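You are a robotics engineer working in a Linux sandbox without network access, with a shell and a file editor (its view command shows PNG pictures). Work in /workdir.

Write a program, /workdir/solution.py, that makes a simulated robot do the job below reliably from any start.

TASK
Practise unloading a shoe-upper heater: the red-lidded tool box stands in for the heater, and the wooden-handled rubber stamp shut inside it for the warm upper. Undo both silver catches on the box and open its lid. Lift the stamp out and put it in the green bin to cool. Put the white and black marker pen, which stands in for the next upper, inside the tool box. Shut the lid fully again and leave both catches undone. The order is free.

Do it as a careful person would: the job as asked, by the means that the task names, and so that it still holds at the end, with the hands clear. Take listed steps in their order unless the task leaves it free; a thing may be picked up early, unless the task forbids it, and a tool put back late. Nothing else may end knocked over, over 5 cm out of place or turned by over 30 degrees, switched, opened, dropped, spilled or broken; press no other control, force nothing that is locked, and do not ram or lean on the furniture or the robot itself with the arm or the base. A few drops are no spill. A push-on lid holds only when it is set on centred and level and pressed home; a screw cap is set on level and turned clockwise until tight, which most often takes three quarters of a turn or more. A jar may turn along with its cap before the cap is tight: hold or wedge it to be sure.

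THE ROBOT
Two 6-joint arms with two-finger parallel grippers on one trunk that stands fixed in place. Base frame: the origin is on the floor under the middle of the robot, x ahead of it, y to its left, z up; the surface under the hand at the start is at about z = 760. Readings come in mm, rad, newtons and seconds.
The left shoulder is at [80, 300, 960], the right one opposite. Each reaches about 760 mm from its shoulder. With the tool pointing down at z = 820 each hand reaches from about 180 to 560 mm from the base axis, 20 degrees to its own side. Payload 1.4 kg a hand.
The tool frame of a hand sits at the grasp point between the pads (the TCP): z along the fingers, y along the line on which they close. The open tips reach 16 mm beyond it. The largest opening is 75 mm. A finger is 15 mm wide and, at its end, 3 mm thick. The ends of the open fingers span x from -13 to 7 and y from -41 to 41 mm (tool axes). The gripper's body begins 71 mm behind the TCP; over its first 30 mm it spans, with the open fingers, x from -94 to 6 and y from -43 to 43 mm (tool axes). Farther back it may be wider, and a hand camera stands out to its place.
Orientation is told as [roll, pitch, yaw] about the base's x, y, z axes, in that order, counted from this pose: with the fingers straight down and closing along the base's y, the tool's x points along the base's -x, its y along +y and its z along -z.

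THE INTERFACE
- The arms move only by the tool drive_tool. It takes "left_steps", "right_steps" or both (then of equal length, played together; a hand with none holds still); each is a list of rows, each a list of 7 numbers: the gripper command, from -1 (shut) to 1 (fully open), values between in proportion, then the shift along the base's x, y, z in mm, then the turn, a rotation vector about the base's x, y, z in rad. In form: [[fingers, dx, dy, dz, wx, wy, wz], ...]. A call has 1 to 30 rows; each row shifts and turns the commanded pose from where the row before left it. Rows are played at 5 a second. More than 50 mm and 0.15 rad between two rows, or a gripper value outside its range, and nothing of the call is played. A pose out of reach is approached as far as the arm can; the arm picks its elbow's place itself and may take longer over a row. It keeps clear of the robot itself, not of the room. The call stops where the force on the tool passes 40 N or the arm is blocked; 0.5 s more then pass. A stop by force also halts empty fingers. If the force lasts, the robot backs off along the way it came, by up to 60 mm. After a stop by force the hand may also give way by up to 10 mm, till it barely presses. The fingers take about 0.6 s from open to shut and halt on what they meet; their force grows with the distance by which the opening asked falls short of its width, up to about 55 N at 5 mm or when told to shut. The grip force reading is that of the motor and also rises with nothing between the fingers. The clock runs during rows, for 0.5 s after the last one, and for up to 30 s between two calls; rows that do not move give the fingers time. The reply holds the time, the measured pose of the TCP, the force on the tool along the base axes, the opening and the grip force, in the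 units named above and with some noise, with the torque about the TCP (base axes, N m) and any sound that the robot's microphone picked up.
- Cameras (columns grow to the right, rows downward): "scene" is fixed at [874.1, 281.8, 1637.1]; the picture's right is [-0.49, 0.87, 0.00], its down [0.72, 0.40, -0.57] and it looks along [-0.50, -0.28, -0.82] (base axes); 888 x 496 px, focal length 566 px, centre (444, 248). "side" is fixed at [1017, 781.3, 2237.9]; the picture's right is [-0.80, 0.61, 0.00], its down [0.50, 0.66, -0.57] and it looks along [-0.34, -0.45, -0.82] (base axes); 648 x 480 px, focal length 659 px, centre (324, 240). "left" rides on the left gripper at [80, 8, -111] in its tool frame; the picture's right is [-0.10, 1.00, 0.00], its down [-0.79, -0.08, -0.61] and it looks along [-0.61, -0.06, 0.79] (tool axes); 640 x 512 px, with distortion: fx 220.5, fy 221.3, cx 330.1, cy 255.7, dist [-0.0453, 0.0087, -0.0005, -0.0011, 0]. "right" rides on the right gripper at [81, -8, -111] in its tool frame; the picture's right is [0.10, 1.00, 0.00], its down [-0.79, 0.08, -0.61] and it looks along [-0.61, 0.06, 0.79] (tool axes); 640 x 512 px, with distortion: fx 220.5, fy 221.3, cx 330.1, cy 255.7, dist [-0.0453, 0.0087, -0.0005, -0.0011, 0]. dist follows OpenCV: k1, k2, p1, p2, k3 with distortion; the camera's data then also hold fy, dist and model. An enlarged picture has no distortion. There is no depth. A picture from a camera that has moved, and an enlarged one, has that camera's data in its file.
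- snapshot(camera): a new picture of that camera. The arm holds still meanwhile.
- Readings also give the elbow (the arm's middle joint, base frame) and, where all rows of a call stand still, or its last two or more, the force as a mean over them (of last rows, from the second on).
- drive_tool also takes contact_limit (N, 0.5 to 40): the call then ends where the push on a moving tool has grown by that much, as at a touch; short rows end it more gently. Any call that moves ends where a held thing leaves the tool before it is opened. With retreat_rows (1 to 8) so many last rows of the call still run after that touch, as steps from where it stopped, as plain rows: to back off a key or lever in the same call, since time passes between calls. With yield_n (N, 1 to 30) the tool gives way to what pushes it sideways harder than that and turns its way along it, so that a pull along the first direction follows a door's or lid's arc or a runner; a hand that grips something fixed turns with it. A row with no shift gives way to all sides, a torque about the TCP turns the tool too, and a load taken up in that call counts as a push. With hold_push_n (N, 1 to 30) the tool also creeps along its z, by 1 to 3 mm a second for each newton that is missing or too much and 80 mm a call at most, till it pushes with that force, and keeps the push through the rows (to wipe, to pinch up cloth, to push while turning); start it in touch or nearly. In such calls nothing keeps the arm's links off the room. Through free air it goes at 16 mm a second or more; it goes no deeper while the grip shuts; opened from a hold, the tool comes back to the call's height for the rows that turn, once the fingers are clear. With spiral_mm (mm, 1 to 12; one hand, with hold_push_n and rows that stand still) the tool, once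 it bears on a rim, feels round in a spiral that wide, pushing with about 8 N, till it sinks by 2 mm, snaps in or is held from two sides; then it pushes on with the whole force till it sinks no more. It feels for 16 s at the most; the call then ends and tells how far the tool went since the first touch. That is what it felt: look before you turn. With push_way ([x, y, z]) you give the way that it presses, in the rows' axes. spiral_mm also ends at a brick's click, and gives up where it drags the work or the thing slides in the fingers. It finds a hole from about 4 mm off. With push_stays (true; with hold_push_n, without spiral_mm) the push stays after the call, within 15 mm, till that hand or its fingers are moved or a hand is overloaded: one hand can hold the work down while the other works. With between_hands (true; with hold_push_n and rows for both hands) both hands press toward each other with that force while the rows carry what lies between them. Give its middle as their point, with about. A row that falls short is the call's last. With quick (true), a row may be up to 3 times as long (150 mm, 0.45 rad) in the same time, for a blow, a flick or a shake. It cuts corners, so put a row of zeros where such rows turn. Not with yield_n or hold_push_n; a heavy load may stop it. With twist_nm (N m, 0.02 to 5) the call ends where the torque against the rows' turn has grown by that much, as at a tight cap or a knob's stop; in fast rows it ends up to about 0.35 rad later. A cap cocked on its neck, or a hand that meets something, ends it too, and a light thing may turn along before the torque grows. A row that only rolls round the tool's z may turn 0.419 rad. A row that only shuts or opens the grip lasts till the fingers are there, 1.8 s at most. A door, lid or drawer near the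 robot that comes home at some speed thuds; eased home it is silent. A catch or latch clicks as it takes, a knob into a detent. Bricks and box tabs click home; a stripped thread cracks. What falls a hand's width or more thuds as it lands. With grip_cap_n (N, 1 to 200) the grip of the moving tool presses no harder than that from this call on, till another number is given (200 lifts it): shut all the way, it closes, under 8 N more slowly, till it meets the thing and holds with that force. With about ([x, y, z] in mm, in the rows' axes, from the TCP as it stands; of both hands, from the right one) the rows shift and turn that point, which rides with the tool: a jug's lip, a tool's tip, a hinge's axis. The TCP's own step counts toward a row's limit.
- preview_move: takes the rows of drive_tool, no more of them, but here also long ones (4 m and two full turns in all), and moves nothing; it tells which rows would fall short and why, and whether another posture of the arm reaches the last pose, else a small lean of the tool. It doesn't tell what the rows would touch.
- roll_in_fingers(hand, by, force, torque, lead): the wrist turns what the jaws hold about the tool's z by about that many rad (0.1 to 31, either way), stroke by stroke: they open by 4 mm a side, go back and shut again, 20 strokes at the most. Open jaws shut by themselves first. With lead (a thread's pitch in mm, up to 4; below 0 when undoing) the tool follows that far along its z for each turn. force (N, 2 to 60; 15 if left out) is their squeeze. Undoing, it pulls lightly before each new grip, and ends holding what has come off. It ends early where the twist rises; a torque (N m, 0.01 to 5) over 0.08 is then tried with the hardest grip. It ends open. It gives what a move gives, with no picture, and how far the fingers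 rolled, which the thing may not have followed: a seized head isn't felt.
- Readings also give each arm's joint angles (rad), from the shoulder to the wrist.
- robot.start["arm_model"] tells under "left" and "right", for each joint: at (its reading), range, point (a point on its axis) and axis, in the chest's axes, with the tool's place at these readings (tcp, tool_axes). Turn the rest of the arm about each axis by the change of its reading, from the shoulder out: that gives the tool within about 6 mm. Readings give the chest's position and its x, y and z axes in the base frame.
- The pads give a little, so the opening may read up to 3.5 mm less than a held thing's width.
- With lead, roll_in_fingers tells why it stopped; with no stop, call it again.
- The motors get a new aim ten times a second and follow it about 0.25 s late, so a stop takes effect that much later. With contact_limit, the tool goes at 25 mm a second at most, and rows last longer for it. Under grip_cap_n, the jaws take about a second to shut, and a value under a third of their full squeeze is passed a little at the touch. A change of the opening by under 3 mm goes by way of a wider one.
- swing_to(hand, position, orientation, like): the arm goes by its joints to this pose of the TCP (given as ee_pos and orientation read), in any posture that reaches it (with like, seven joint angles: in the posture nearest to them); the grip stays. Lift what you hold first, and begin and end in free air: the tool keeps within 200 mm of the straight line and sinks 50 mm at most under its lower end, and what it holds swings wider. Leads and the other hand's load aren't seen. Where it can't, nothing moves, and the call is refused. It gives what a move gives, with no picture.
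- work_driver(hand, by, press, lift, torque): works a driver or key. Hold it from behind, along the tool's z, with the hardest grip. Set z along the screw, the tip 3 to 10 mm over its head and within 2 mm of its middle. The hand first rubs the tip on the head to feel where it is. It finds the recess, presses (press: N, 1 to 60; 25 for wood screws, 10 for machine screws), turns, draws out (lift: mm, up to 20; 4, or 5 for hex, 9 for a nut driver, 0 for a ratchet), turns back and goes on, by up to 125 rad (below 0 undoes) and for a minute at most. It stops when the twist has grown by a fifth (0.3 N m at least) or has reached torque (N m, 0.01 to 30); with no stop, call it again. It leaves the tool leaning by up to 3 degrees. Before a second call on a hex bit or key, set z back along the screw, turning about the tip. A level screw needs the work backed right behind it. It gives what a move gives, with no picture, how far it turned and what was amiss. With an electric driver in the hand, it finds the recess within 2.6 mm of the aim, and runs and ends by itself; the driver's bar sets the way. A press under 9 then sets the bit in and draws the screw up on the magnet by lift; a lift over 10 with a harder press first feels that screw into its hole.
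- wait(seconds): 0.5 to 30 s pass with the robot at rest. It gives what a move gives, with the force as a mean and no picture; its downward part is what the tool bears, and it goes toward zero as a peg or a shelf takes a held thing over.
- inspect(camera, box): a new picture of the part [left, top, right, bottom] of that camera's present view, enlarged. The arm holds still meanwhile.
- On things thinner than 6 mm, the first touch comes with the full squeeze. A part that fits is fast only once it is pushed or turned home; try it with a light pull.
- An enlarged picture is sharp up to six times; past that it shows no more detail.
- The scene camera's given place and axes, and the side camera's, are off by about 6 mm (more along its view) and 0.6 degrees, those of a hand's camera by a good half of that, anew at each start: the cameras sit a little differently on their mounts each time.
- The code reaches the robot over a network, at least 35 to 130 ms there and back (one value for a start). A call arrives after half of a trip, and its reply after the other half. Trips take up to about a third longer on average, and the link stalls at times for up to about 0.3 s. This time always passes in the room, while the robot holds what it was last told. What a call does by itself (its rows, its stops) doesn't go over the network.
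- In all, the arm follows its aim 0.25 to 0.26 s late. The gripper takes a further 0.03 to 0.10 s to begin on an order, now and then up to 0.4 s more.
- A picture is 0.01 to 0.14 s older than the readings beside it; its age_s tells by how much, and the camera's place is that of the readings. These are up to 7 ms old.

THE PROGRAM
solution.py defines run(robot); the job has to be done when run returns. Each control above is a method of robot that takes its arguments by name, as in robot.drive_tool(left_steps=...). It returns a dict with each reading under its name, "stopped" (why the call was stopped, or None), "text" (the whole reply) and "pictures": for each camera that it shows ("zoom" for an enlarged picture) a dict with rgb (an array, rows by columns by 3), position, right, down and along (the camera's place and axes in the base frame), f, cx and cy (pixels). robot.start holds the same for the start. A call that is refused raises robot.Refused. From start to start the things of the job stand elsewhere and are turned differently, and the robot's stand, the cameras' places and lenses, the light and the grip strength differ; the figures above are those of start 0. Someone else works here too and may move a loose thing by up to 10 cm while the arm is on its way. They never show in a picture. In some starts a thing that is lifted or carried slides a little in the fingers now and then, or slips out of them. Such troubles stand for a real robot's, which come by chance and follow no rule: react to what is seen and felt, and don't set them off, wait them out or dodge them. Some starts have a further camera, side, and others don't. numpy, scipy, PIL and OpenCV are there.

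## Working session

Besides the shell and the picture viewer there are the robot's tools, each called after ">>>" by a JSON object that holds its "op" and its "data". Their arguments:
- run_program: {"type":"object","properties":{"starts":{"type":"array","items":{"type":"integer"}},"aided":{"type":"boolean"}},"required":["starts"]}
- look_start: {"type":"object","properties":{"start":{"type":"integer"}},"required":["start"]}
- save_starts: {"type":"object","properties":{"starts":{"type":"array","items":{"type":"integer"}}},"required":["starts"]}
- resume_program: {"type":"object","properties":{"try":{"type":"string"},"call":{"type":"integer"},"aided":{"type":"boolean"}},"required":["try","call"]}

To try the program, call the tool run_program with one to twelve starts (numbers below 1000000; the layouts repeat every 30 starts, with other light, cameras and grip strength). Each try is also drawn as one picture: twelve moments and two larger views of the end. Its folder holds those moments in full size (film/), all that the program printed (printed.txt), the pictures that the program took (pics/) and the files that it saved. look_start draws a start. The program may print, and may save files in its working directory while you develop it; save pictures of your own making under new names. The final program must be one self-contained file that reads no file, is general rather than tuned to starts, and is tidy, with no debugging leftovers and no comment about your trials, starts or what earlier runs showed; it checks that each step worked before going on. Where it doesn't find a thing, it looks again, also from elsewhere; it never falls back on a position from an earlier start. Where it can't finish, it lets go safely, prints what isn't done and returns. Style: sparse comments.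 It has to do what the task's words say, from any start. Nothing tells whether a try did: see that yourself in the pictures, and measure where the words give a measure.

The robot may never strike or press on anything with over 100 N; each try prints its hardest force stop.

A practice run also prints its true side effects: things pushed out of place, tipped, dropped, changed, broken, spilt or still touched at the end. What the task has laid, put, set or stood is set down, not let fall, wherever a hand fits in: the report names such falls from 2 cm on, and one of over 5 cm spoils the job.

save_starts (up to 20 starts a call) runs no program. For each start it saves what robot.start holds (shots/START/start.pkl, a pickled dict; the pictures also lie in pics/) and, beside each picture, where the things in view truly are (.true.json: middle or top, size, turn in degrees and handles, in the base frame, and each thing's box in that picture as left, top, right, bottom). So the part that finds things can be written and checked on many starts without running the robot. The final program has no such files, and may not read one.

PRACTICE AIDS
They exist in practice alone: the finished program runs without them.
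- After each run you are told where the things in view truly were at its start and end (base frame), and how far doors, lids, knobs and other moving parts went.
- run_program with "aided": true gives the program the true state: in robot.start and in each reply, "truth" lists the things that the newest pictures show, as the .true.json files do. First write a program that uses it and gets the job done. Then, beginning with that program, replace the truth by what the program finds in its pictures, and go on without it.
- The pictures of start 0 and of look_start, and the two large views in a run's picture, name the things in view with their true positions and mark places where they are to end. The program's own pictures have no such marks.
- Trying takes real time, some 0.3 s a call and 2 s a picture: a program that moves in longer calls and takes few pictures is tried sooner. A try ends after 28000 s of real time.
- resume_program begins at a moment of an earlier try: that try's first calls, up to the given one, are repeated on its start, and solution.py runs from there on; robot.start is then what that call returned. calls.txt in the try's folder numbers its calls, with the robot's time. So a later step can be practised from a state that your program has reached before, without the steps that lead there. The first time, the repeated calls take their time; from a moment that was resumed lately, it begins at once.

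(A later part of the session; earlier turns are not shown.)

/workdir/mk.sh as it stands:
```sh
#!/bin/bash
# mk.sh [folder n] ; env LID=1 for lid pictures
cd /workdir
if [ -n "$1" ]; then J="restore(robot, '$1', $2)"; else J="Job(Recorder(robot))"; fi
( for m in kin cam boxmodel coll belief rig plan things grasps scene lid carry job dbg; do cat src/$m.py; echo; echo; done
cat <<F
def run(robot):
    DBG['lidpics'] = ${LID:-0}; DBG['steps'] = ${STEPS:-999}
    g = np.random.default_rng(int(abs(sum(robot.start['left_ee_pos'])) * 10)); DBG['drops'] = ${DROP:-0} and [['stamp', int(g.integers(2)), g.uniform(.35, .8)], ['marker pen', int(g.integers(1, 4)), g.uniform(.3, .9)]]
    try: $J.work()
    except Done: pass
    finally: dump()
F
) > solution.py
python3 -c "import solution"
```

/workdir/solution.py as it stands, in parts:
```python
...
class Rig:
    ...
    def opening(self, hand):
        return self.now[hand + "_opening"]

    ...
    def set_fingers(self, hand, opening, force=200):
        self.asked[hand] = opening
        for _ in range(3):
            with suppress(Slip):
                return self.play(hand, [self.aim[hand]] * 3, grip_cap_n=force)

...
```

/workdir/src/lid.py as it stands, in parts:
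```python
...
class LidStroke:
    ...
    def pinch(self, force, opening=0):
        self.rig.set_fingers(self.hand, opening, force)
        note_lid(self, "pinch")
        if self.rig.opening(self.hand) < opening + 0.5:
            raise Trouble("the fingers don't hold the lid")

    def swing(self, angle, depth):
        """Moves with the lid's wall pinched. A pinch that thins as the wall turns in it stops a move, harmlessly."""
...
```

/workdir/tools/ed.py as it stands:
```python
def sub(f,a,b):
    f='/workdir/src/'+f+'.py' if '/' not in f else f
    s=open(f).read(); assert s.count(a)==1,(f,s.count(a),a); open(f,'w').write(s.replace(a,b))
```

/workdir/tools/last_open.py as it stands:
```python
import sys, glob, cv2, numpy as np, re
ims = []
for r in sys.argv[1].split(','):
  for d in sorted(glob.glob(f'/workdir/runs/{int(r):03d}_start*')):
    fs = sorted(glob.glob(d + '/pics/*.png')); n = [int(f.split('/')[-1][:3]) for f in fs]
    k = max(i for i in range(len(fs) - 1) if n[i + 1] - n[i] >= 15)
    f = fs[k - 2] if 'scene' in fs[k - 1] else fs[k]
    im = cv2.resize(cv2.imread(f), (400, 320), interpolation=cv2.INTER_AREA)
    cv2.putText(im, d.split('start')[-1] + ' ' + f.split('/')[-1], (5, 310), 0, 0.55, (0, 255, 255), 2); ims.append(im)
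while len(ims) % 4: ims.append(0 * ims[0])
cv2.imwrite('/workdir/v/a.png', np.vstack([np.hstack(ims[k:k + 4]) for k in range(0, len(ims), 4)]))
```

```bash
cd /workdir && cmp solution.py final_v2.py && echo same; ls; wc -l solution.py; diff -r src src_v4; cat src/lid.py
```

```text
same
fin.py
final_v1.py
final_v2.py
mk.sh
mkt.sh
nn
notes.txt
pics
runs
shots
sm
solution.py
src
src_v0
src_v1
src_v2
src_v3
src_v4
start0
tools
v
2017 solution.py
diff -r src/carry.py src_v4/carry.py
131c131
<     rig.held[hand], scene.where[shape] = Held(shape, in_tool), None
---
>     rig.held[hand], scene.where[shape], scene.set_down[shape] = Held(shape, in_tool), None, False
155c155
<     scene.where[held.shape] = way[0] @ held.in_tool
---
>     scene.where[held.shape], scene.set_down[held.shape] = way[0] @ held.in_tool, True
231c231
<     along, pitch, lean, flip = grid(both_ways(20, 40), np.arange(-50, 51, 10), np.arange(-45, 46, 5), [0, 180])
---
>     along, pitch, lean, flip = grid([-20, 0, 20], np.arange(-50, 51, 10), np.arange(-30, 31, 5), [0, 180])
diff -r src/dbg.py src_v4/dbg.py
56c56
< BYSHAPE = ('where', 'lost_at', 'least_match')
---
> BYSHAPE = ('where', 'lost_at', 'set_down', 'least_match')
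diff -r src/job.py src_v4/job.py
14d13
<                 print(f"The {held.shape.name} slipped out of the fingers.")
21c20
<     def slide_home(self, holder):
---
>     def undo_catches(self):
24,27d22
<         return True
< 
<     def undo_catches(self):
<         self.attempt(self.slide_home)
64c59
<         elif scene.stamp_is_in_bin():
---
>         elif scene.set_down[STAMP] and scene.stamp_is_in_bin():
75c70
<         if scene.pen_is_in_box():
---
>         if scene.set_down[PEN] and scene.pen_is_in_box():
142,143d136
<             if self.scene.box_is_aside:
<                 to_do[self.slide_home] = "sliding the tool box back to its place"
diff -r src/lid.py src_v4/lid.py
1c1
< LID_RADIUS, LID_BALANCE, LID_WEIGHT, LIP_THICKNESS = 208.0, 70.0, 3.4, 8.0
---
> LID_RADIUS, LID_BALANCE, LID_WEIGHT = 208.0, 70.0, 3.4
115,116c115,116
<     def pinch(self, force, opening=0):
<         self.rig.set_fingers(self.hand, opening, force)
---
>     def pinch(self, force):
>         self.rig.set_fingers(self.hand, 0, force)
118c118
<         if self.rig.opening(self.hand) < opening + 0.5:
---
>         if self.rig.opening(self.hand) < 0.5:
173c173
<         self.pinch(9, LIP_THICKNESS - 1)  # a tighter pinch keeps the wall from turning and shoves the box
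---
>         self.pinch(9)
diff -r src/scene.py src_v4/scene.py
24a25
>         self.set_down = {PEN: False, STAMP: False}
LID_RADIUS, LID_BALANCE, LID_WEIGHT, LIP_THICKNESS = 208.0, 70.0, 3.4, 8.0


def cheapest(options, complaint):
    """Of (costs, ...) tuples, the one with the lowest cost, with that cost's index in place of the costs."""
    costs, *rest = min(options, key=lambda option: option[0].min())
    note("   cheapest", complaint, [round(float(option[0].min()), 1) for option in options])
    if np.isinf(costs.min()):
        raise Trouble(complaint)
    return (costs.argmin(), *rest)


def catch_is_undone(scene, view, x):
    """A fastened catch shows bright against the dark body; in deep shade its tab still gleams against the lid."""
    def brightness(across, heights):
        points = np.stack(grid(x + np.array(across), [-104], heights), 1)
        return np.median(view.sample(view.project(apply(scene.box, points))).min(-1)) + 5

    plate, tab = (brightness([-8, -4, 0, 4, 8], heights) / brightness([-32, -28, 28, 32], heights)
                  for heights in (range(110, 120), range(134, 138)))
    note("catch", x, round(plate, 2), truth(scene), round(tab, 2))
    return x in scene.pressed_catches and plate < 1.35 and tab < 5.5


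def undo_catch(scene, x):
    """Presses the catch's tab until it snaps out, then folds the catch down."""
    rig = scene.rig
    tilt, heading = grid([35, 45, 55, 65], np.arange(-30, 31, 10))
    stops = [[x, -150, 200], [x, -121, 158], [x, -121, 142], [x, -160, 160], [x, -127, 138], [x, -142, 104]]
    moves = with_tip(leaning(tilt, heading)[:, None], np.array(stops))
    cost = np.abs(tilt - 45) / 20 + np.abs(heading) / 20
    options = [(scene.space(hand).rate(scene.box @ moves, cost + 5 * (hand == "right")), hand) for hand in SIDE]
    k, hand = cheapest(options, "a catch is out of reach")
    above, over, tab, aside, behind, down = moves[k]
    if catch_is_undone(scene, scene.come_to_box(hand, scene.box @ above), x):
        return
    rig.set_fingers(hand, 0, 10)
    for aim_y in (0, 3, -3, 5):
        rig.glide(hand, scene.box @ over)
        rig.look(hand)
        rig.settle(hand, scene.box @ shifted(over, [0, aim_y, 0]))
        pressed = scene.box @ shifted(tab, [0, aim_y, 0])
        rig.glide(hand, pressed, 6)
        with suppress(Trouble):  # the jolt of the snap can stop the arm
            for force in (3, 5, 6.5, 8, 10, 12):
                rig.track(hand, [pressed], scene.box[:3, :3] @ [0, -0.5 * (force - 3), -force])
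                if apply(inverse(scene.box) @ rig.tool(hand), TIP)[1] < -135:
                    break
        note(f"snap {force}", apply(inverse(scene.box) @ rig.tool(hand), TIP))
        rig.aim_anew(hand)
        for T, step in ((aside, 20), (over, 20), (behind, 12), (down, 8), (above, 25)):
            rig.glide(hand, scene.box @ T, step)
        scene.pressed_catches.add(x)
        scene.belief.loosen("box", [1, 1, 0.004])
        if catch_is_undone(scene, rig.look(hand), x):
            rig.set_fingers(hand, FULL_OPENING)
            return
    raise Trouble("a catch stays fastened")


def at_lid_edge(grip, angle, depth, opening, tilt=None):
    """The tool astride the lid's front wall, whose edge lies on the lower pad that far from its tip."""
    x, roll, low_heading, high_heading, high_tilt = grip
    if tilt is None:
        tilt = np.interp(angle, [4, 15, 45, 62, 72, 85], [72, 90, 92, 100, 100, 92])
        tilt = tilt + (high_tilt - 92) * ramp(angle, 85, 105)
    heading = low_heading + (high_heading - low_heading) * ramp(angle, 50, 105)
    R = euler("XZX", tilt - 90, heading, 0) @ leaning(90, 0, roll)
    pad = np.stack(np.broadcast_arrays(0, -np.sign(R[..., 2, 1]) * opening / 2, 16 - depth), -1)
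    edge = np.stack(np.broadcast_arrays(x, HINGE[1] - LID_RADIUS, RIM_Z), -1)
    return with_tip(R, apply(lid_pose(np.radians(angle)), edge), pad)


class LidStroke:
    """One hand's way with the lid's edge round the hinge."""

    def __init__(self, scene, places, ends, low_tilt=None):
        self.scene, self.rig = scene, scene.rig
        grips = np.array(grid(places, [90, -90], [-15, 0, 15, 30], np.arange(-20, 41, 10), [72, 80, 88]), float)
        x, roll, low_heading, high_heading, high_tilt = grips
        options = []
        for hand, widest in product(SIDE, ends):
            cost = ((x != 0) + (roll < 0) / 4 + (low_heading / 15) ** 2 + (high_heading / 30) ** 2
                    + ((high_heading - low_heading) / 30) ** 2 + (high_tilt - 72) / 30 + (105 - widest) / 7)
            stages = ((widest, (-25, 28), 45, None), (62, (30,), 20, None), (30, (32,), 75, None),
                      (20, (20,), 75, low_tilt), (1, (-30, 10), 75, None))
            for angle, depths, opening, tilt in stages:
                space = scene.space(hand, np.radians(angle))
                space.opening = opening
                moves = np.stack([at_lid_edge(grips, angle, depth, opening, tilt) for depth in depths], 1)
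                cost = cost + space.rate(scene.box @ moves, np.where(np.isinf(cost), np.inf, 0), arm_room=3) / 2
            options.append((cost, hand, widest))
        k, self.hand, self.widest = cheapest(options, "the lid is out of reach")
        self.grip, self.at_lip, self.felt = grips[:, k], abs(x[k]) < 35, np.zeros(3)
        note("stroke", self.hand, self.grip)

    def pose(self, angle, depth, opening=FULL_OPENING, tilt=None, shift=(0, 0, 0)):
        return self.scene.box @ shifted(at_lid_edge(self.grip, angle, depth, opening, tilt), self.felt + shift)

    def astride(self, depth):
        return self.pose(105, depth, 45, shift=[0, 0, -14 if self.at_lip else -18.5])

    def bearing(self, angle, ahead):
        """The force that holds the lid, sloping that much toward the hinge."""
        a = np.radians(angle)
        moment = LID_WEIGHT * np.sin(np.radians(LID_BALANCE) - a)
        return self.scene.box[:3, :3] @ [0, ahead, 1] * moment / (np.cos(a) + ahead * np.sin(a))

    def carry(self, angle, depth, opening=FULL_OPENING, ahead=0.0, tilt=None, share=1.0):
        """Moves with the lid's edge resting on the lower pad."""
        push = share * self.bearing(angle, ahead)
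        self.rig.glide(self.hand, self.pose(angle, depth, opening, tilt), 8, push, opening)
        note_lid(self, ("carry", angle, depth))

    def pinch(self, force, opening=0):
        self.rig.set_fingers(self.hand, opening, force)
        note_lid(self, "pinch")
        if self.rig.opening(self.hand) < opening + 0.5:
            raise Trouble("the fingers don't hold the lid")

    def swing(self, angle, depth):
        """Moves with the lid's wall pinched. A pinch that thins as the wall turns in it stops a move, harmlessly."""
        for _ in range(4):
            with suppress(Slip):
                T = self.pose(angle, depth, self.rig.opening(self.hand))
                self.rig.glide(self.hand, T, 6, self.bearing(angle, np.tan(np.radians(angle))))
                note_lid(self, ("swing", angle, depth))
                return

    def lower_pad(self):
        """Points along the lower pad, a millimetre apart from its tip on, in the box's frame."""
        T = shifted(inverse(self.scene.box) @ self.rig.tool(self.hand), -self.felt)
        return apply(T, [0, -np.sign(T[2, 1]) * self.rig.opening(self.hand) / 2, 16] - np.outer(range(70), UP))

    def depth(self):
        """How far from its tip the lower pad meets the arc of the lid's edge."""
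        return np.abs(np.linalg.norm((self.lower_pad() - HINGE)[:, 1:], axis=1) - LID_RADIUS).argmin()

    def lift(self):
        """Raises the lid by its lip and slips the lower pad in under its edge."""
        rig, hand = self.rig, self.hand
        rig.glide(hand, self.pose(0, 0, shift=[0, -23, -11]))
        rig.look(hand)
        rig.settle(hand, self.pose(0, 0, shift=[0, -23, -11]))
        rig.glide(hand, self.pose(0, 0, shift=[0, -3, -10]), 6)
        inward = self.scene.box[:3, :3] @ [0, 1.3, 0]
        rig.track(hand, [self.pose(0, 0, shift=[0, 0, -9])], inward)
        rig.track(hand, [self.pose(0, 0, tilt=62, shift=[0, -1, z]) for z in (-6, -4, -2)],
                  inward + np.outer([0, 1.5, 3], UP))
        self.felt[1] = np.clip(self.lower_pad()[0, 1] + BOX_HALF[1] - 1, -3, 6)
        for angle, tilt in ((4, 63), (10, 80), (20, 90)):
            a = np.radians(angle)
            push = self.bearing(angle, np.tan(a)) + inward * np.cos(a) - 1.3 * UP * np.sin(a)
            rig.glide(hand, self.pose(angle, -1, tilt=tilt), 10, push)
            note_lid(self, ("lift", angle))
            if not -22 < (rig.tool(hand) - self.pose(angle, -1))[2, 3] < 11:
                rig.glide(hand, self.pose(0, 0, shift=[0, -45, 3.6 * angle - 14]), 15)
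                raise Trouble("the lid doesn't come up with the finger")
        self.carry(32, 14, ahead=0.5)
        depth = self.depth()
        if depth < 9:
            for angle in (20, 10, 4, 2):
                self.carry(angle, depth, ahead=np.tan(np.radians(angle)) + 0.2)
            self.ease_home(2, depth - 4)
            raise Trouble("the finger doesn't get past the lid's lip")

    def lay_back(self):
        """Pinches the lid's wall before it tips over, and takes it to its stop."""
        rig, hand, widest = self.rig, self.hand, self.widest
        for angle, opening, ahead in ((44, 58, 0.3), (54, 40, 0.1), (62, 24, 0)):
            self.carry(angle, np.clip(self.depth() + 2, 20, 40), opening, ahead)
        depth = np.clip(self.depth(), 26, 42)
        self.pinch(9, LIP_THICKNESS - 1)  # a tighter pinch keeps the wall from turning and shoves the box
        for angle in (72, 80, (80 + widest) / 2, widest):
            self.swing(angle, np.interp(angle, [80, 100], [depth, 28]))
        rig.set_fingers(hand, 50)
        rig.glide(hand, self.pose(widest, -50, 35), 20)

    def draw_over(self):
        """Pinches the open lid's wall and draws it over its balance."""
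        rig, hand = self.rig, self.hand
        rig.look(hand)
        rig.set_fingers(hand, 45)
        rig.settle(hand, self.astride(-35), 3)
        rig.glide(hand, self.astride(25))
        self.pinch(25)
        for angle in (100, 94, 86):
            self.swing(angle, 23)
        self.pinch(10)
        for angle in (75, 64, 56, 50):
            self.swing(angle, 23)
        rig.track(hand, [rig.tool(hand)], self.bearing(45, 0))
        rig.set_fingers(hand, FULL_OPENING)
        note_lid(self, "loose")

    def lower(self):
        """Lets the lid down on the lower pad, which only slides under the edge while it is steep."""
        scene = self.scene
        for angle, tilt in ((30, 75), (22, 56)):
            self.carry(angle, np.clip(self.depth(), 25, 65), tilt=tilt)
        self.carry(20, 24, tilt=55, ahead=0.2)
        scene.belief.reset("lid", np.radians(20), [0.05])
        scene.place_box({camera: self.rig.picture(camera) for camera in ("scene", self.hand)})
        note("half", np.degrees(scene.belief.lid), truth(scene))
        ajar = 2 if self.at_lip else 1.2
        for angle, depth, tilt in ((14, 12, 58), (6, 8, 65), (ajar, 5, 70)):
            self.carry(angle, depth, tilt=tilt)
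        self.ease_home(ajar, -7)

    def ease_home(self, ajar, depth):
        """Draws the pad out, bit by bit, until it can sink past the rim."""
        rig, hand = self.rig, self.hand
        for out in (0, 7, 15, 25):
            self.carry(ajar, depth - out, tilt=70, share=0.8)
            way = poses_between(rig.tool(hand), self.pose(0, depth - out + 1, tilt=70, shift=-9 * UP), 1.3)
            rig.track(hand, way, np.linspace(0.8 * self.bearing(ajar, 0), -0.7 * UP, len(way)))
            note_lid(self, "down")
            if rig.tool(hand)[2, 3] < way[-1, 2, 3] + 6:
                break
        rig.glide(hand, self.pose(0, -50))

    def leave(self):
        """Withdraws the hand if it is still at the lid, and looks how that stands."""
        rig, hand = self.rig, self.hand
        if self.depth():
            rig.set_fingers(hand, max(rig.asked[hand], 40))
            rig.glide(hand, rig.tool(hand) @ pose(p=-(self.depth() + 40) * UP))
        rig.set_fingers(hand, FULL_OPENING)
        self.scene.read_lid(hand)


def open_lid(scene):
    stroke = LidStroke(scene, [0], [101, 95, 88, 82])
    scene.come_to_box(stroke.hand, stroke.pose(0, 0, shift=[0, -38, 27]))
    try:
        stroke.lift()
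        stroke.lay_back()
    finally:
        stroke.leave()
    if not scene.lid_is_open:
        raise Trouble("the lid didn't open")


def shut_lid(scene):
    stroke = LidStroke(scene, [0, 20, -20, 65, -65, 155, -155], [105], 55)
    scene.reach(stroke.hand, stroke.astride(-35))
    try:
        stroke.draw_over()
        stroke.lower()
    finally:
        stroke.leave()
    if scene.lid_is_open:
        raise Trouble("the lid didn't shut")
```

```bash
cd /workdir && python3 tools/last_open.py 50; cat mkt.sh; cat tools/t21.py; cat fin.py
```

```text
cd /workdir; LID=1 ./mk.sh
cat >> solution.py <<F

def test(self):
    sc = self.scene
    self.attempt(self.look_round)
    if ${SLIDE:-0}:
        try: slide_box(sc, sc.home @ pose(turn([0, 0, 0.08]), [0, 40, 0]))
        except Trouble as t: note('TROUBLE', t)
    self.undo_catches()
    for _ in range(${CYCLES:-2}):
        for f in (open_lid, shut_lid):
            try:
                if sc.lid_is_open == (f is shut_lid): f(sc)
            except Trouble as t: note('TROUBLE', t)
Job.work = test
F
import pickle, glob, sys, re, numpy as np
for d in sorted(glob.glob(f'/workdir/runs/{int(sys.argv[1]):03d}_*')):
    calls=pickle.load(open(f'{d}/log.pkl','rb'))['calls']; print('\n'+d,end=''); b0=None
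    for l in open(f'{d}/notes.txt'):
        n=int(l.split()[0]); m=re.search(r'true \[\s*(\S+)\s+(\S+?)\s*\] (\S+) \[.*, (\S+)\]',l); s=''
        if m:
            b=np.array(m.groups(),float); b0=b if b0 is None else b0; a=np.radians(b0[2]); s=f"y{(b-b0)[:2]@[-np.sin(a),np.cos(a)]:.0f} L{b[3]:.0f}"
        if 'stroke' in l: print('\n ',l.split()[2][0],end=' ')
        if '@ pinch' in l or "'swing'" in l:
            n-=calls[n][0]=='snapshot'
            name,kw,o=calls[n]; h='left' if 'left_steps' in kw else 'right'
            print(f"P{o[h+'_grasp_force']:.0f}" if 'pinch' in l else f"{o[h+'_opening']:.0f}/{o[h+'_grasp_force']:.0f} {s} |",end=' ')
        elif 'place_box' in l: print('=>',s,end=' ')
        elif re.search('heard|stopped|TROUBLE|slid|handle ',l) and 'cheapest' not in l: print('<'+' '.join(l.split()[1:])[:60]+'>',end=' ')
import ast, re
src = "\n\n\n".join(open(f"/workdir/src/{m}.py").read().strip("\n") for m in "kin cam boxmodel coll belief rig plan things grasps scene lid carry job".split())
lines = src.split("\n"); drop = set()
for node in ast.walk(ast.parse(src)):
    call = node.value if isinstance(node, ast.Expr) else node.test if isinstance(node, ast.If) else None
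    if isinstance(call, ast.Call) and getattr(call.func, "id", "") in ("note", "note_lid", "checkpoint", "skipped"):
        drop |= set(range(node.lineno - 1, node.end_lineno))
out = open("/workdir/src/head.txt").read() + "\n".join(l for i, l in enumerate(lines) if i not in drop) + "\n\n\ndef run(robot):\n    Job(robot).work()\n"
assert not re.search(r"\b(note|note_lid|checkpoint|skipped|truth|DBG|pickle)\b|\boff\(", out)
open("/workdir/solution.py", "w").write(out)
```

View /workdir/v/a.png

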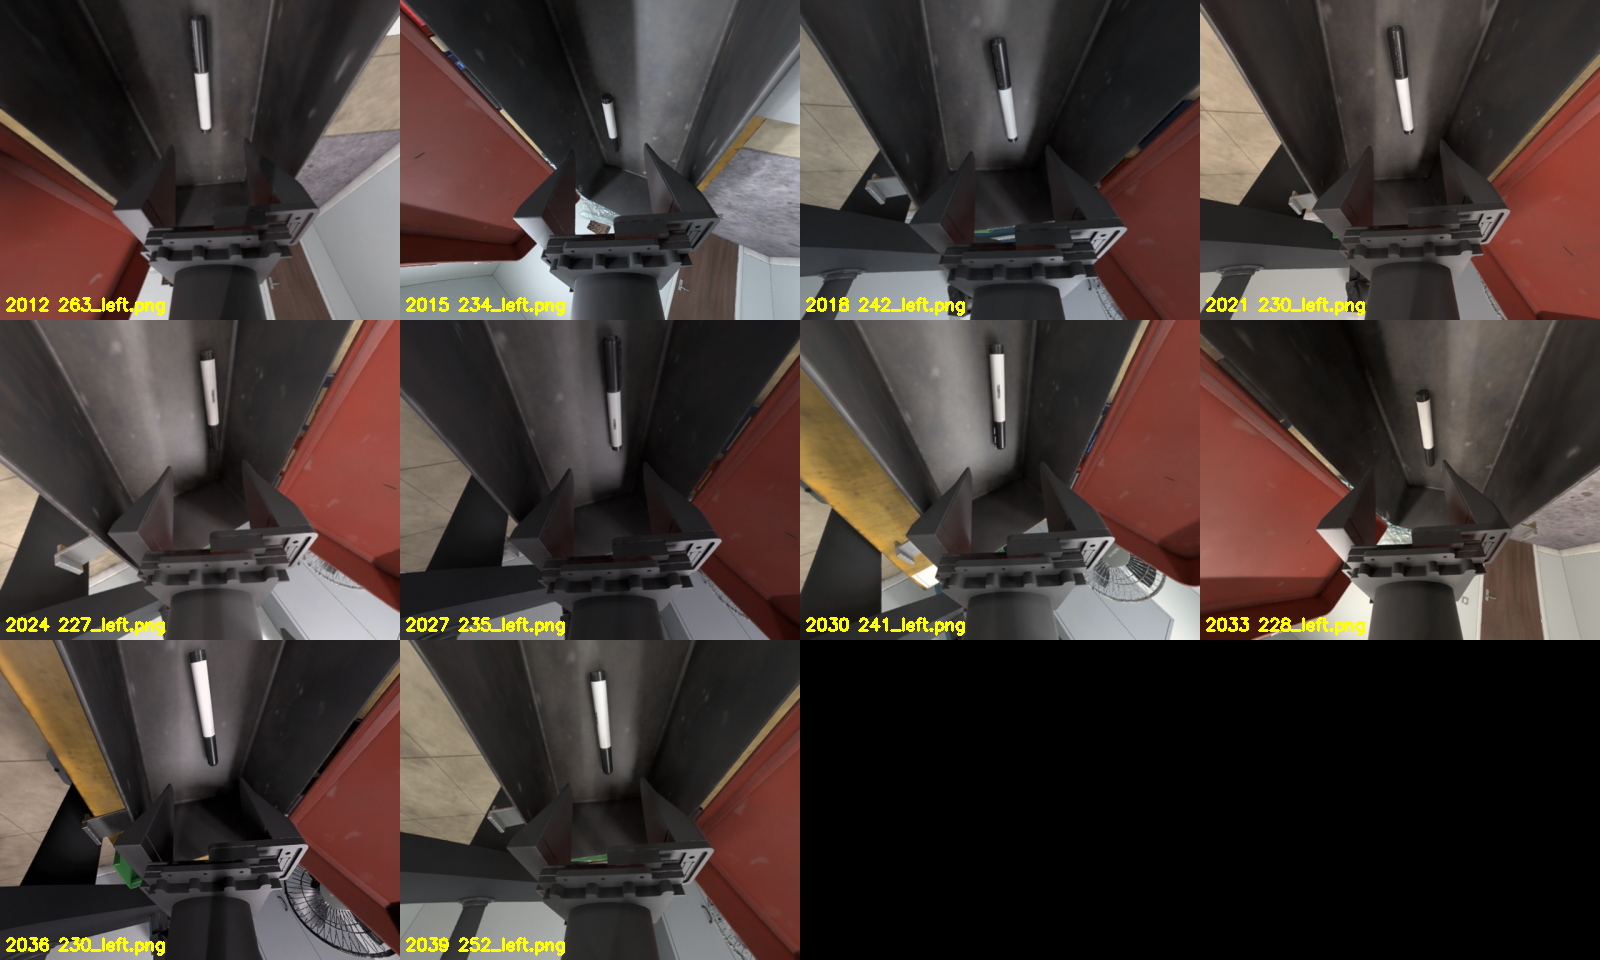

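```bash
cd /workdir && cat src/rig.py; cat src/job.py
```

```text
FULL_OPENING = 75.0
FRICTION_LAG = np.radians([0.15, 0.45, 0.45, 0.35, 0.38, 0.3])
JOINT_STIFFNESS = np.array([80e3, 80e3, 80e3, 10e3, 10e3, 10e3])


class Trouble(Exception):
    """A step that didn't work."""


class Slip(Trouble):
    """A move that ended because something left the fingers."""


Held = namedtuple("Held", "shape in_tool")


def bulk_of(held):
    return held and np.c_[apply(held.in_tool, held.shape.balls[:, :3]), held.shape.balls[:, 3]]


def other(hand):
    return "left" if hand == "right" else "right"


def jacobian(hand, q):
    return slopes(lambda x: tool_pose(hand, x)[:3, 3], q)[1]


def gap_between(A, B):
    return np.linalg.norm(A[:3, 3] - B[:3, 3]), np.linalg.norm(turn_of(A[:3, :3] @ B[:3, :3].T))


def poses_between(A, B, step):
    shift, angle = gap_between(A, B)
    spin = turn_of(B[:3, :3] @ A[:3, :3].T)
    t = np.linspace(0, 1, int(max(shift / step, angle / 0.1)) + 2)[1:, None]
    return pose(turn(t * spin) @ A[:3, :3], (1 - t) * A[:3, 3] + t * B[:3, 3])


def joints_between(hand, a, b, step):
    probe = tool_pose(hand, np.linspace(a, b, 9))
    shift, angle = 8 * np.max([gap_between(A, B) for A, B in zip(probe, probe[1:])], 0)
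    return np.linspace(a, b, int(max(shift / step, angle / 0.135, np.abs(b - a)[:3].max() / 0.1)) + 2)[1:]


def eased(aims):
    """A way with its first and last leg cut finer, so that the soft arm doesn't swing about."""
    if len(aims) < 4 or np.array_equal(aims[0], aims[-1]):
        return aims
    return np.vstack([aims[0], 0.65 * aims[0] + 0.35 * aims[1], aims[1:-1],
                      aims[-1] + np.outer([0.45, 0.13, 0], aims[-2] - aims[-1])])


class Rig:
    """The robot seen through its calibration: it moves to true poses and takes placed pictures."""

    def __init__(self, robot):
        self.robot, self.now = robot, robot.start
        self.belief = Belief()
        self.fixed_cameras = [name for name in ("scene", "side") if name in robot.start["pictures"]]
        self.asked = {hand: FULL_OPENING for hand in SIDE}
        self.held = {hand: None for hand in SIDE}
        self.aim = {hand: self.reading(hand) for hand in SIDE}

    def reading(self, hand):
        return np.delete(self.now[hand + "_joint angles"], 2)

    def opening(self, hand):
        return self.now[hand + "_opening"]

    def tool(self, hand):
        return self.belief.tool(hand, self.reading(hand))

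    def joints(self, hand):
        return joints_for(hand, self.tool(hand))[0]

    def lag(self, hand):
        """How far the tool is held off its command."""
        return (tool_pose(hand, self.reading(hand)) - tool_pose(hand, self.aim[hand]))[:3, 3]

    def play(self, hand, aims, opening=None, **options):
        """Commands joint readings one after another, the fingers going evenly to a new opening."""
        aims = [self.aim[hand], *aims]
        aims = eased(np.vstack([aims[0]] + [joints_between(hand, a, b, 42) for a, b in zip(aims, aims[1:])]))[1:]
        opening = self.asked[hand] if opening is None else opening
        fingers = np.linspace(self.asked[hand], opening, len(aims) + 1)[1:] * 2 / FULL_OPENING - 1
        self.asked[hand] = opening
        for first in range(0, len(aims), 30):
            part = aims[first:first + 30]
            T = tool_pose(hand, np.vstack([self.aim[hand], part]))
            rows = np.c_[np.clip(fingers[first:first + 30], -1, 1), np.diff(T[:, :3, 3], axis=0),
                         turn_of(T[1:, :3, :3] @ np.swapaxes(T[:-1, :3, :3], 1, 2))]
            self.now = self.robot.drive_tool(**{hand + "_steps": rows.tolist()}, **options)
            self.aim[hand], stop = part[-1], self.now["stopped"]
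            if stop:
                self.aim[other(hand)] = self.reading(other(hand))
                self.aim_anew(hand)
                raise (Slip if "left the tool" in stop else Trouble)(stop)

    def aim_anew(self, hand):
        """Sets an arm's command, which isn't told at the start or after a stop, to where it stands."""
        self.aim[hand] = self.reading(hand)
        readings = (np.asarray(self.now[hand + name]).tolist() for name in ("_ee_pos", "_orientation", "_joint angles"))
        with suppress(self.robot.Refused):
            self.now = self.robot.swing_to(hand=hand, **dict(zip(("position", "orientation", "like"), readings)))

    def check_aim(self, hand):
        """In free air, a tool far off its command shows that the robot has changed that by itself."""
        if np.linalg.norm(self.lag(hand)) > 20:
            self.aim_anew(hand)

    def track(self, hand, poses, push=None, opening=None):
        """Follows true poses, leading by the joints' friction and by the force to push with."""
        targets = np.array([self.belief.reading_for(hand, T) for T in poses])
        lead, aims = np.clip(self.aim[hand] - self.reading(hand), -FRICTION_LAG, FRICTION_LAG), []
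        pushes = np.broadcast_to(np.zeros(3) if push is None else push, (len(targets), 3))
        for before, q, force in zip([self.reading(hand), *targets], targets, pushes):
            lead = np.clip(lead + 2 * (q - before), -FRICTION_LAG, FRICTION_LAG)
            aims.append(q + lead + (force @ jacobian(hand, q) / JOINT_STIFFNESS if force.any() else 0))
        self.play(hand, aims, opening)

    def glide(self, hand, T, step=12, push=None, opening=None):
        self.track(hand, poses_between(self.tool(hand), T, step), push, opening)

    def settle(self, hand, T, within=1.5):
        """Works the tool onto a pose in free air."""
        target = self.belief.reading_for(hand, T)
        for _ in range(5):
            if gap_between(self.tool(hand), T)[0] < within:
                break
            self.check_aim(hand)
            miss = target - self.reading(hand)
            lead = self.aim[hand] + miss - target
            slack = (np.abs(miss) > 0.002) & (lead * np.sign(miss) < 0.6 * FRICTION_LAG)
            lead = np.where(slack, 0.6 * FRICTION_LAG * np.sign(miss), lead)
            self.play(hand, [target + np.clip(lead, -4 * FRICTION_LAG, 4 * FRICTION_LAG)])
        note(f"   settle {_} {gap_between(self.tool(hand), T)[0]:.1f}", level=2)

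    def set_fingers(self, hand, opening, force=200):
        self.asked[hand] = opening
        for _ in range(3):
            with suppress(Slip):
                return self.play(hand, [self.aim[hand]] * 3, grip_cap_n=force)

    def release(self, hand, opening):
        """Takes the strain off the arm and opens the fingers gently, again if a scraping tip stops them."""
        self.play(hand, [self.reading(hand)])
        self.held[hand], self.asked[hand] = None, self.opening(hand)
        with suppress(Trouble):
            return self.play(hand, [self.aim[hand]] * 4, opening)
        self.set_fingers(hand, opening)

    def look(self, camera, picture=None, calibrate=True):
        """A picture placed by the calibration, which the box and the gripper in it improve."""
        view = View(picture or self.picture(camera))
        if camera in SIDE and self.opening(camera) > FULL_OPENING - 1:
            self.belief.see_gripper(camera, view)
        camera_at = self.belief.camera_model(camera, view, self.reading(camera) if camera in SIDE else None)
        view.T = camera_at(self.belief.x)
        for hand in SIDE:
            hide_arm(view, *arm_balls(hand, self.joints(hand), self.opening(hand), bulk_of(self.held[hand])))
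        view.take_out_cast()
        view.fitted = calibrate and self.belief.see_box(camera, camera_at, view)
        view.T = camera_at(self.belief.x)
        note(view=view, camera=camera, rig=self)
        return view

    def picture(self, camera):
        if camera in SIDE:
            self.now = self.robot.wait(seconds=0.8)
        return self.robot.snapshot(camera=camera)["pictures"][camera]
class Job:
    """Each task picks its next step from what is seen and held, so that a failed step is simply made up for."""

    def __init__(self, robot):
        self.scene = Scene(robot)
        self.rig = self.scene.rig
        self.surveyed = False

    def holder(self):
        """The hand that still holds something; an empty one is opened."""
        rig = self.rig
        for hand, held in rig.held.items():
            if held and not grips(rig, hand, held.shape):
                print(f"The {held.shape.name} slipped out of the fingers.")
                self.scene.lose(held.shape, rig.tool(hand))
                rig.held[hand] = None
            if not rig.held[hand] and rig.asked[hand] < FULL_OPENING:
                rig.set_fingers(hand, FULL_OPENING)
        return next((hand for hand in SIDE if rig.held[hand]), None)

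    def slide_home(self, holder):
        if self.scene.box_is_aside:
            slide_box(self.scene, self.scene.home)
        return True

    def undo_catches(self):
        self.attempt(self.slide_home)
        for x in CATCH_X[::-1]:
            undo_catch(self.scene, x)

    def open_box(self):
        self.undo_catches()
        open_lid(self.scene)

    def pen_cost(self, lid):
        return min(option[0].min() for option in grasp_options(self.scene, PEN, lid))

    def look_round(self, holder):
        if not self.surveyed:
            self.scene.survey()
            self.surveyed = True
        if self.scene.where[BIN] is None:
            self.scene.seek(BIN)
        return True

    def lay_pen_ready(self, holder):
        """Moves the pen if the open lid would be in the way of grasping it; for that the box may have to go aside."""
        scene = self.scene
        if holder:
            put(scene, holder, on_bench)
        elif scene.where[PEN] is None:
            scene.seek(PEN)
        elif scene.lid_is_open or scene.pen_is_in_box() or self.pen_cost(LID_OPEN) < min(self.pen_cost(0) + 2, CRAMPED):
            return True
        elif self.pen_cost(0) > CRAMPED and not scene.box_is_aside:
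            slide_box(scene, scene.home @ pose(p=[-88, -10, 0]))
        else:
            pick(scene, PEN)

    def unload(self, holder):
        scene = self.scene
        if holder:
            put(scene, holder, in_bin)
        elif scene.stamp_is_in_bin():
            return True
        elif not scene.lid_is_open:
            self.open_box()
        elif scene.where[STAMP] is None:
            scene.seek(STAMP)
        else:
            pick(scene, STAMP)

    def load(self, holder):
        scene = self.scene
        if scene.pen_is_in_box():
            return True
        elif not scene.lid_is_open:
            if self.lay_pen_ready(holder):
                self.open_box()
        elif holder == "right":
            pass_pen(scene, holder)
        elif holder:
            put(scene, holder, in_box)
        elif scene.where[PEN] is None:
            scene.seek(PEN)
        elif self.pen_cost(LID_OPEN) > CRAMPED and not scene.pen_is_in_box():
            shut_lid(scene)
        else:
            pick(scene, PEN)

    def close_box(self, holder):
        if self.scene.lid_is_open:
            shut_lid(self.scene)
        self.undo_catches()
        if self.scene.lid_is_ajar():
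            open_lid(self.scene)
            shut_lid(self.scene)
            raise Trouble("the lid stood ajar")
        return True

    def let_go(self, holder):
        if not holder:
            return True
        try:
            put(self.scene, holder, on_bench)
        except Trouble:
            if self.holder():
                put_below(self.scene, holder)

    def stand_clear(self, holder):
        for hand in SIDE:
            self.scene.swing(hand, REST)
        return True

    def attempt(self, task):
        """Repeats a task's step until it tells that the task is done, or has failed too often."""
        if skipped(task.__name__): return True
        troubles = 0
        for _ in range(25):
            try:
                checkpoint(self, task.__name__)
                if task(self.holder()):
                    return True
            except (Trouble, ValueError, self.rig.robot.Refused) as trouble:
                print(f"A step failed: {trouble}.")
                note("TROUBLE", trouble)
                troubles += 1
                if troubles == 6:
                    break
        return False

    def work(self):
        to_do = {self.unload: "moving the stamp from the tool box to the green bin",
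                 self.load: "putting the marker pen in the tool box",
                 self.close_box: "leaving the lid shut with both catches undone"}
        if self.attempt(self.look_round):
            self.attempt(self.lay_pen_ready)
            for task in (self.unload, self.load, self.unload, self.load, self.close_box, self.close_box):
                if task in to_do and self.attempt(self.let_go) and self.attempt(task):
                    del to_do[task]
            self.attempt(self.stand_clear)
            if self.scene.box_is_aside:
                to_do[self.slide_home] = "sliding the tool box back to its place"
        for task in to_do.values():
            print(f"Not done: {task}.")
```

```bash
cd /workdir && for r in 51 52 53 54; do python3 tools/t21.py $r; done
```

```text
/workdir/runs/051_start2030
  l P10 7/21 y-11 L71 | 8/25 y-8 L78 | 8/27 y2 L84 | 9/30 y22 L87 | => y21 L105 
  r P23 5/23 y23 L96 | 5/21 y23 L90 | 4/21 y23 L83 | P13 4/14 y23 L73 | 7/14 y23 L64 | 11/14 y23 L56 | 14/14 y23 L51 | => y23 L18 => y22 L-0 
/workdir/runs/051_start2036
  l P13 9/29 y-5 L70 | 9/31 y-5 L77 | 12/11 y-5 L88 | 16/11 y-5 L98 | => y-5 L105 
  l P42 5/24 y-5 L98 | 5/23 y-5 L92 | 5/27 y-5 L85 | P11 5/13 y-5 L74 | 9/14 y-5 L63 | 14/13 y-6 L56 | 17/13 y-9 L52 | => y-9 L24 <heard thud> => y-8 L-0 
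/workdir/runs/052_start1054
/workdir/runs/052_start1068
/workdir/runs/052_start2030
/workdir/runs/052_start63
/workdir/runs/053_start2030<slide left 40 20 35 0> <handle 20.3 [1.8 0.4 8.7]> <slid 20.1 [-5.1 15.2 -6.6] [0.8 3.4 0.7]> => y0 L-0 <slide left 20 20 35 0> <handle 20.3 [ 1.1 -0. 2.1]> <slid 19.4 [ 12.5 -20.4 8.6] [-10. 13.6 -1. ]> => y-27 L-0 
  l P12 8/42 y-33 L70 | P42 8/42 y-22 L75 | P42 8/41 y-20 L81 | P42 8/42 y-20 L86 | => y-20 L105 
  l P26 9/22 y-20 L99 | 7/32 y-20 L93 | 4/25 y-20 L85 | P13 4/12 y-20 L74 | 8/13 y-20 L64 | 12/14 y-20 L56 | 15/14 y-22 L52 | => y-23 L22 => y-21 L-0 
  l P6 8/47 y-35 L72 | P46 8/46 y-29 L78 | P46 8/46 y-24 L82 | P46 8/46 y-10 L84 | => y-11 L105 
  l P34 8/21 y-10 L99 | 6/34 y-10 L93 | 5/24 y-10 L86 | P13 4/11 y-10 L75 | 8/14 y-10 L64 | 11/13 y-11 L56 | 14/13 y-11 L51 | => y-11 L21 <heard thud> => y-11 L-0 
/workdir/runs/053_start63<slide right 40 40 15 180> <handle 22.2 [ 0.6 -1. -1.7]> <slid 22.2 [-19.2 20.7 -2.4] [ 8.7 -3.6 1.8]> => y0 L-0 <slide right 40 40 15 180> <handle 22.1 [ 0.8 -0.8 -3.5]> <slid 22.1 [ 18.8 -20.3 1.4] [-4.5 5.8 -0.6]> => y-20 L-0 
  l P7 8/6 y-23 L70 | P7 9/9 y-23 L78 | P9 10/13 y-23 L87 | P14 12/11 y-23 L96 | => y-24 L105 
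  l P21 15/25 y-24 L100 | 14/23 y-24 L94 | 12/21 y-23 L86 | P11 11/7 y-23 L75 | 11/10 y-23 L64 | 12/12 y-24 L56 | 16/13 y-25 L51 | => y-25 L22 => y-25 L-0 
  l P12 8/43 y-34 L69 | P43 8/42 y-34 L77 | P42 8/42 y-27 L84 | P42 10/13 y-27 L95 | => y-27 L105 
  l P21 16/25 y-27 L100 | 13/24 y-27 L94 | 12/21 y-27 L86 | P12 11/7 y-27 L75 | 11/10 y-27 L64 | 13/13 y-27 L56 | 16/14 y-27 L51 | => y-29 L22 <heard thud> => y-29 L-0 
/workdir/runs/054_start2030
  l P8 8/11 y-7 L71 | 9/13 y-7 L79 | 12/14 y-7 L88 | 16/13 y-7 L99 | => y-7 L105 
  l P47 6/24 y-7 L98 | 5/24 y-7 L92 | 4/23 y-7 L84 | P12 4/14 y-7 L74 | 9/13 y-7 L63 | 13/14 y-10 L57 | 16/13 y-11 L53 | => y-13 L23 <heard thud> => y-13 L-0 
  l P10 8/26 y-22 L71 | 8/29 y-22 L79 | 8/32 y-13 L85 | 8/31 y8 L86 | => y7 L105 
  l P24 6/23 y8 L98 | 5/21 y8 L93 | 5/22 y7 L85 | P13 6/15 y7 L74 | 9/12 y7 L64 | 13/13 y6 L57 | 16/14 y4 L53 | => y4 L23 <heard thud> => y3 L-0 
  l P10 8/11 y-2 L71 | 8/12 y-2 L78 | 11/14 y-2 L87 | 15/12 y-2 L97 | => y-2 L105 
  l P25 5/24 y-2 L98 | 5/24 y-2 L93 | 4/20 y-2 L85 | P13 4/14 y-2 L74 | 8/14 y-2 L64 | 12/13 y-4 L57 | 16/14 y-6 L53 | => y-6 L23 <heard thud> => y-6 L-0 
/workdir/runs/054_start63
  l P7 9/6 y-4 L69 | 9/7 y-4 L77 | 9/9 y-4 L87 | 9/7 y-4 L97 | => y-4 L105 
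  l P22 13/25 y-4 L99 | 12/27 y-4 L93 | 11/21 y-4 L85 | P11 10/7 y-4 L74 | 11/11 y-4 L63 | 14/13 y-4 L56 | 18/12 y-7 L52 | => y-8 L23 => y-7 L-0 
  l P10 8/22 y-15 L70 | 8/22 y-13 L78 | 8/23 y-13 L86 | 7/21 y-13 L96 | => y-13 L105 
  l P22 13/22 y-13 L99 | 12/24 y-13 L93 | 11/24 y-13 L85 | P12 10/8 y-13 L74 | 11/11 y-13 L63 | 14/12 y-13 L56 | 18/14 y-15 L52 | => y-17 L23 <heard thud> => y-16 L-0 
  l P9 8/31 y-20 L70 | 8/32 y-20 L77 | 9/33 y-20 L87 | 8/30 y-20 L97 | => y-20 L105 
  l P21 16/26 y-20 L100 | 13/22 y-20 L94 | 11/26 y-20 L86 | P11 11/7 y-20 L76 | 11/9 y-20 L65 | 12/12 y-20 L58 | 16/12 y-20 L53 | => y-21 L22 => y-21 L-0 
```

```bash
cd /workdir && cp src_v4/lid.py src/lid.py && cd tools && python3 - <<'E'
from ed import sub
sub('lid','''            self.swing(angle, np.interp(angle, [80, 100], [depth, 28]))
''','''            if rig.now[hand + "_grasp_force"] > 18:  # a wall that can't turn in the pinch shoves the box
                rig.set_fingers(hand, rig.opening(hand) + 4)
                self.pinch(9)
            self.swing(angle, np.interp(angle, [80, 100], [depth, 28]))
''')
E
cd .. && CYCLES=4 bash mkt.sh && grep -n "can't turn" solution.py
```

```text
1559:            if rig.now[hand + "_grasp_force"] > 18:  # a wall that can't turn in the pinch shoves the box
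```

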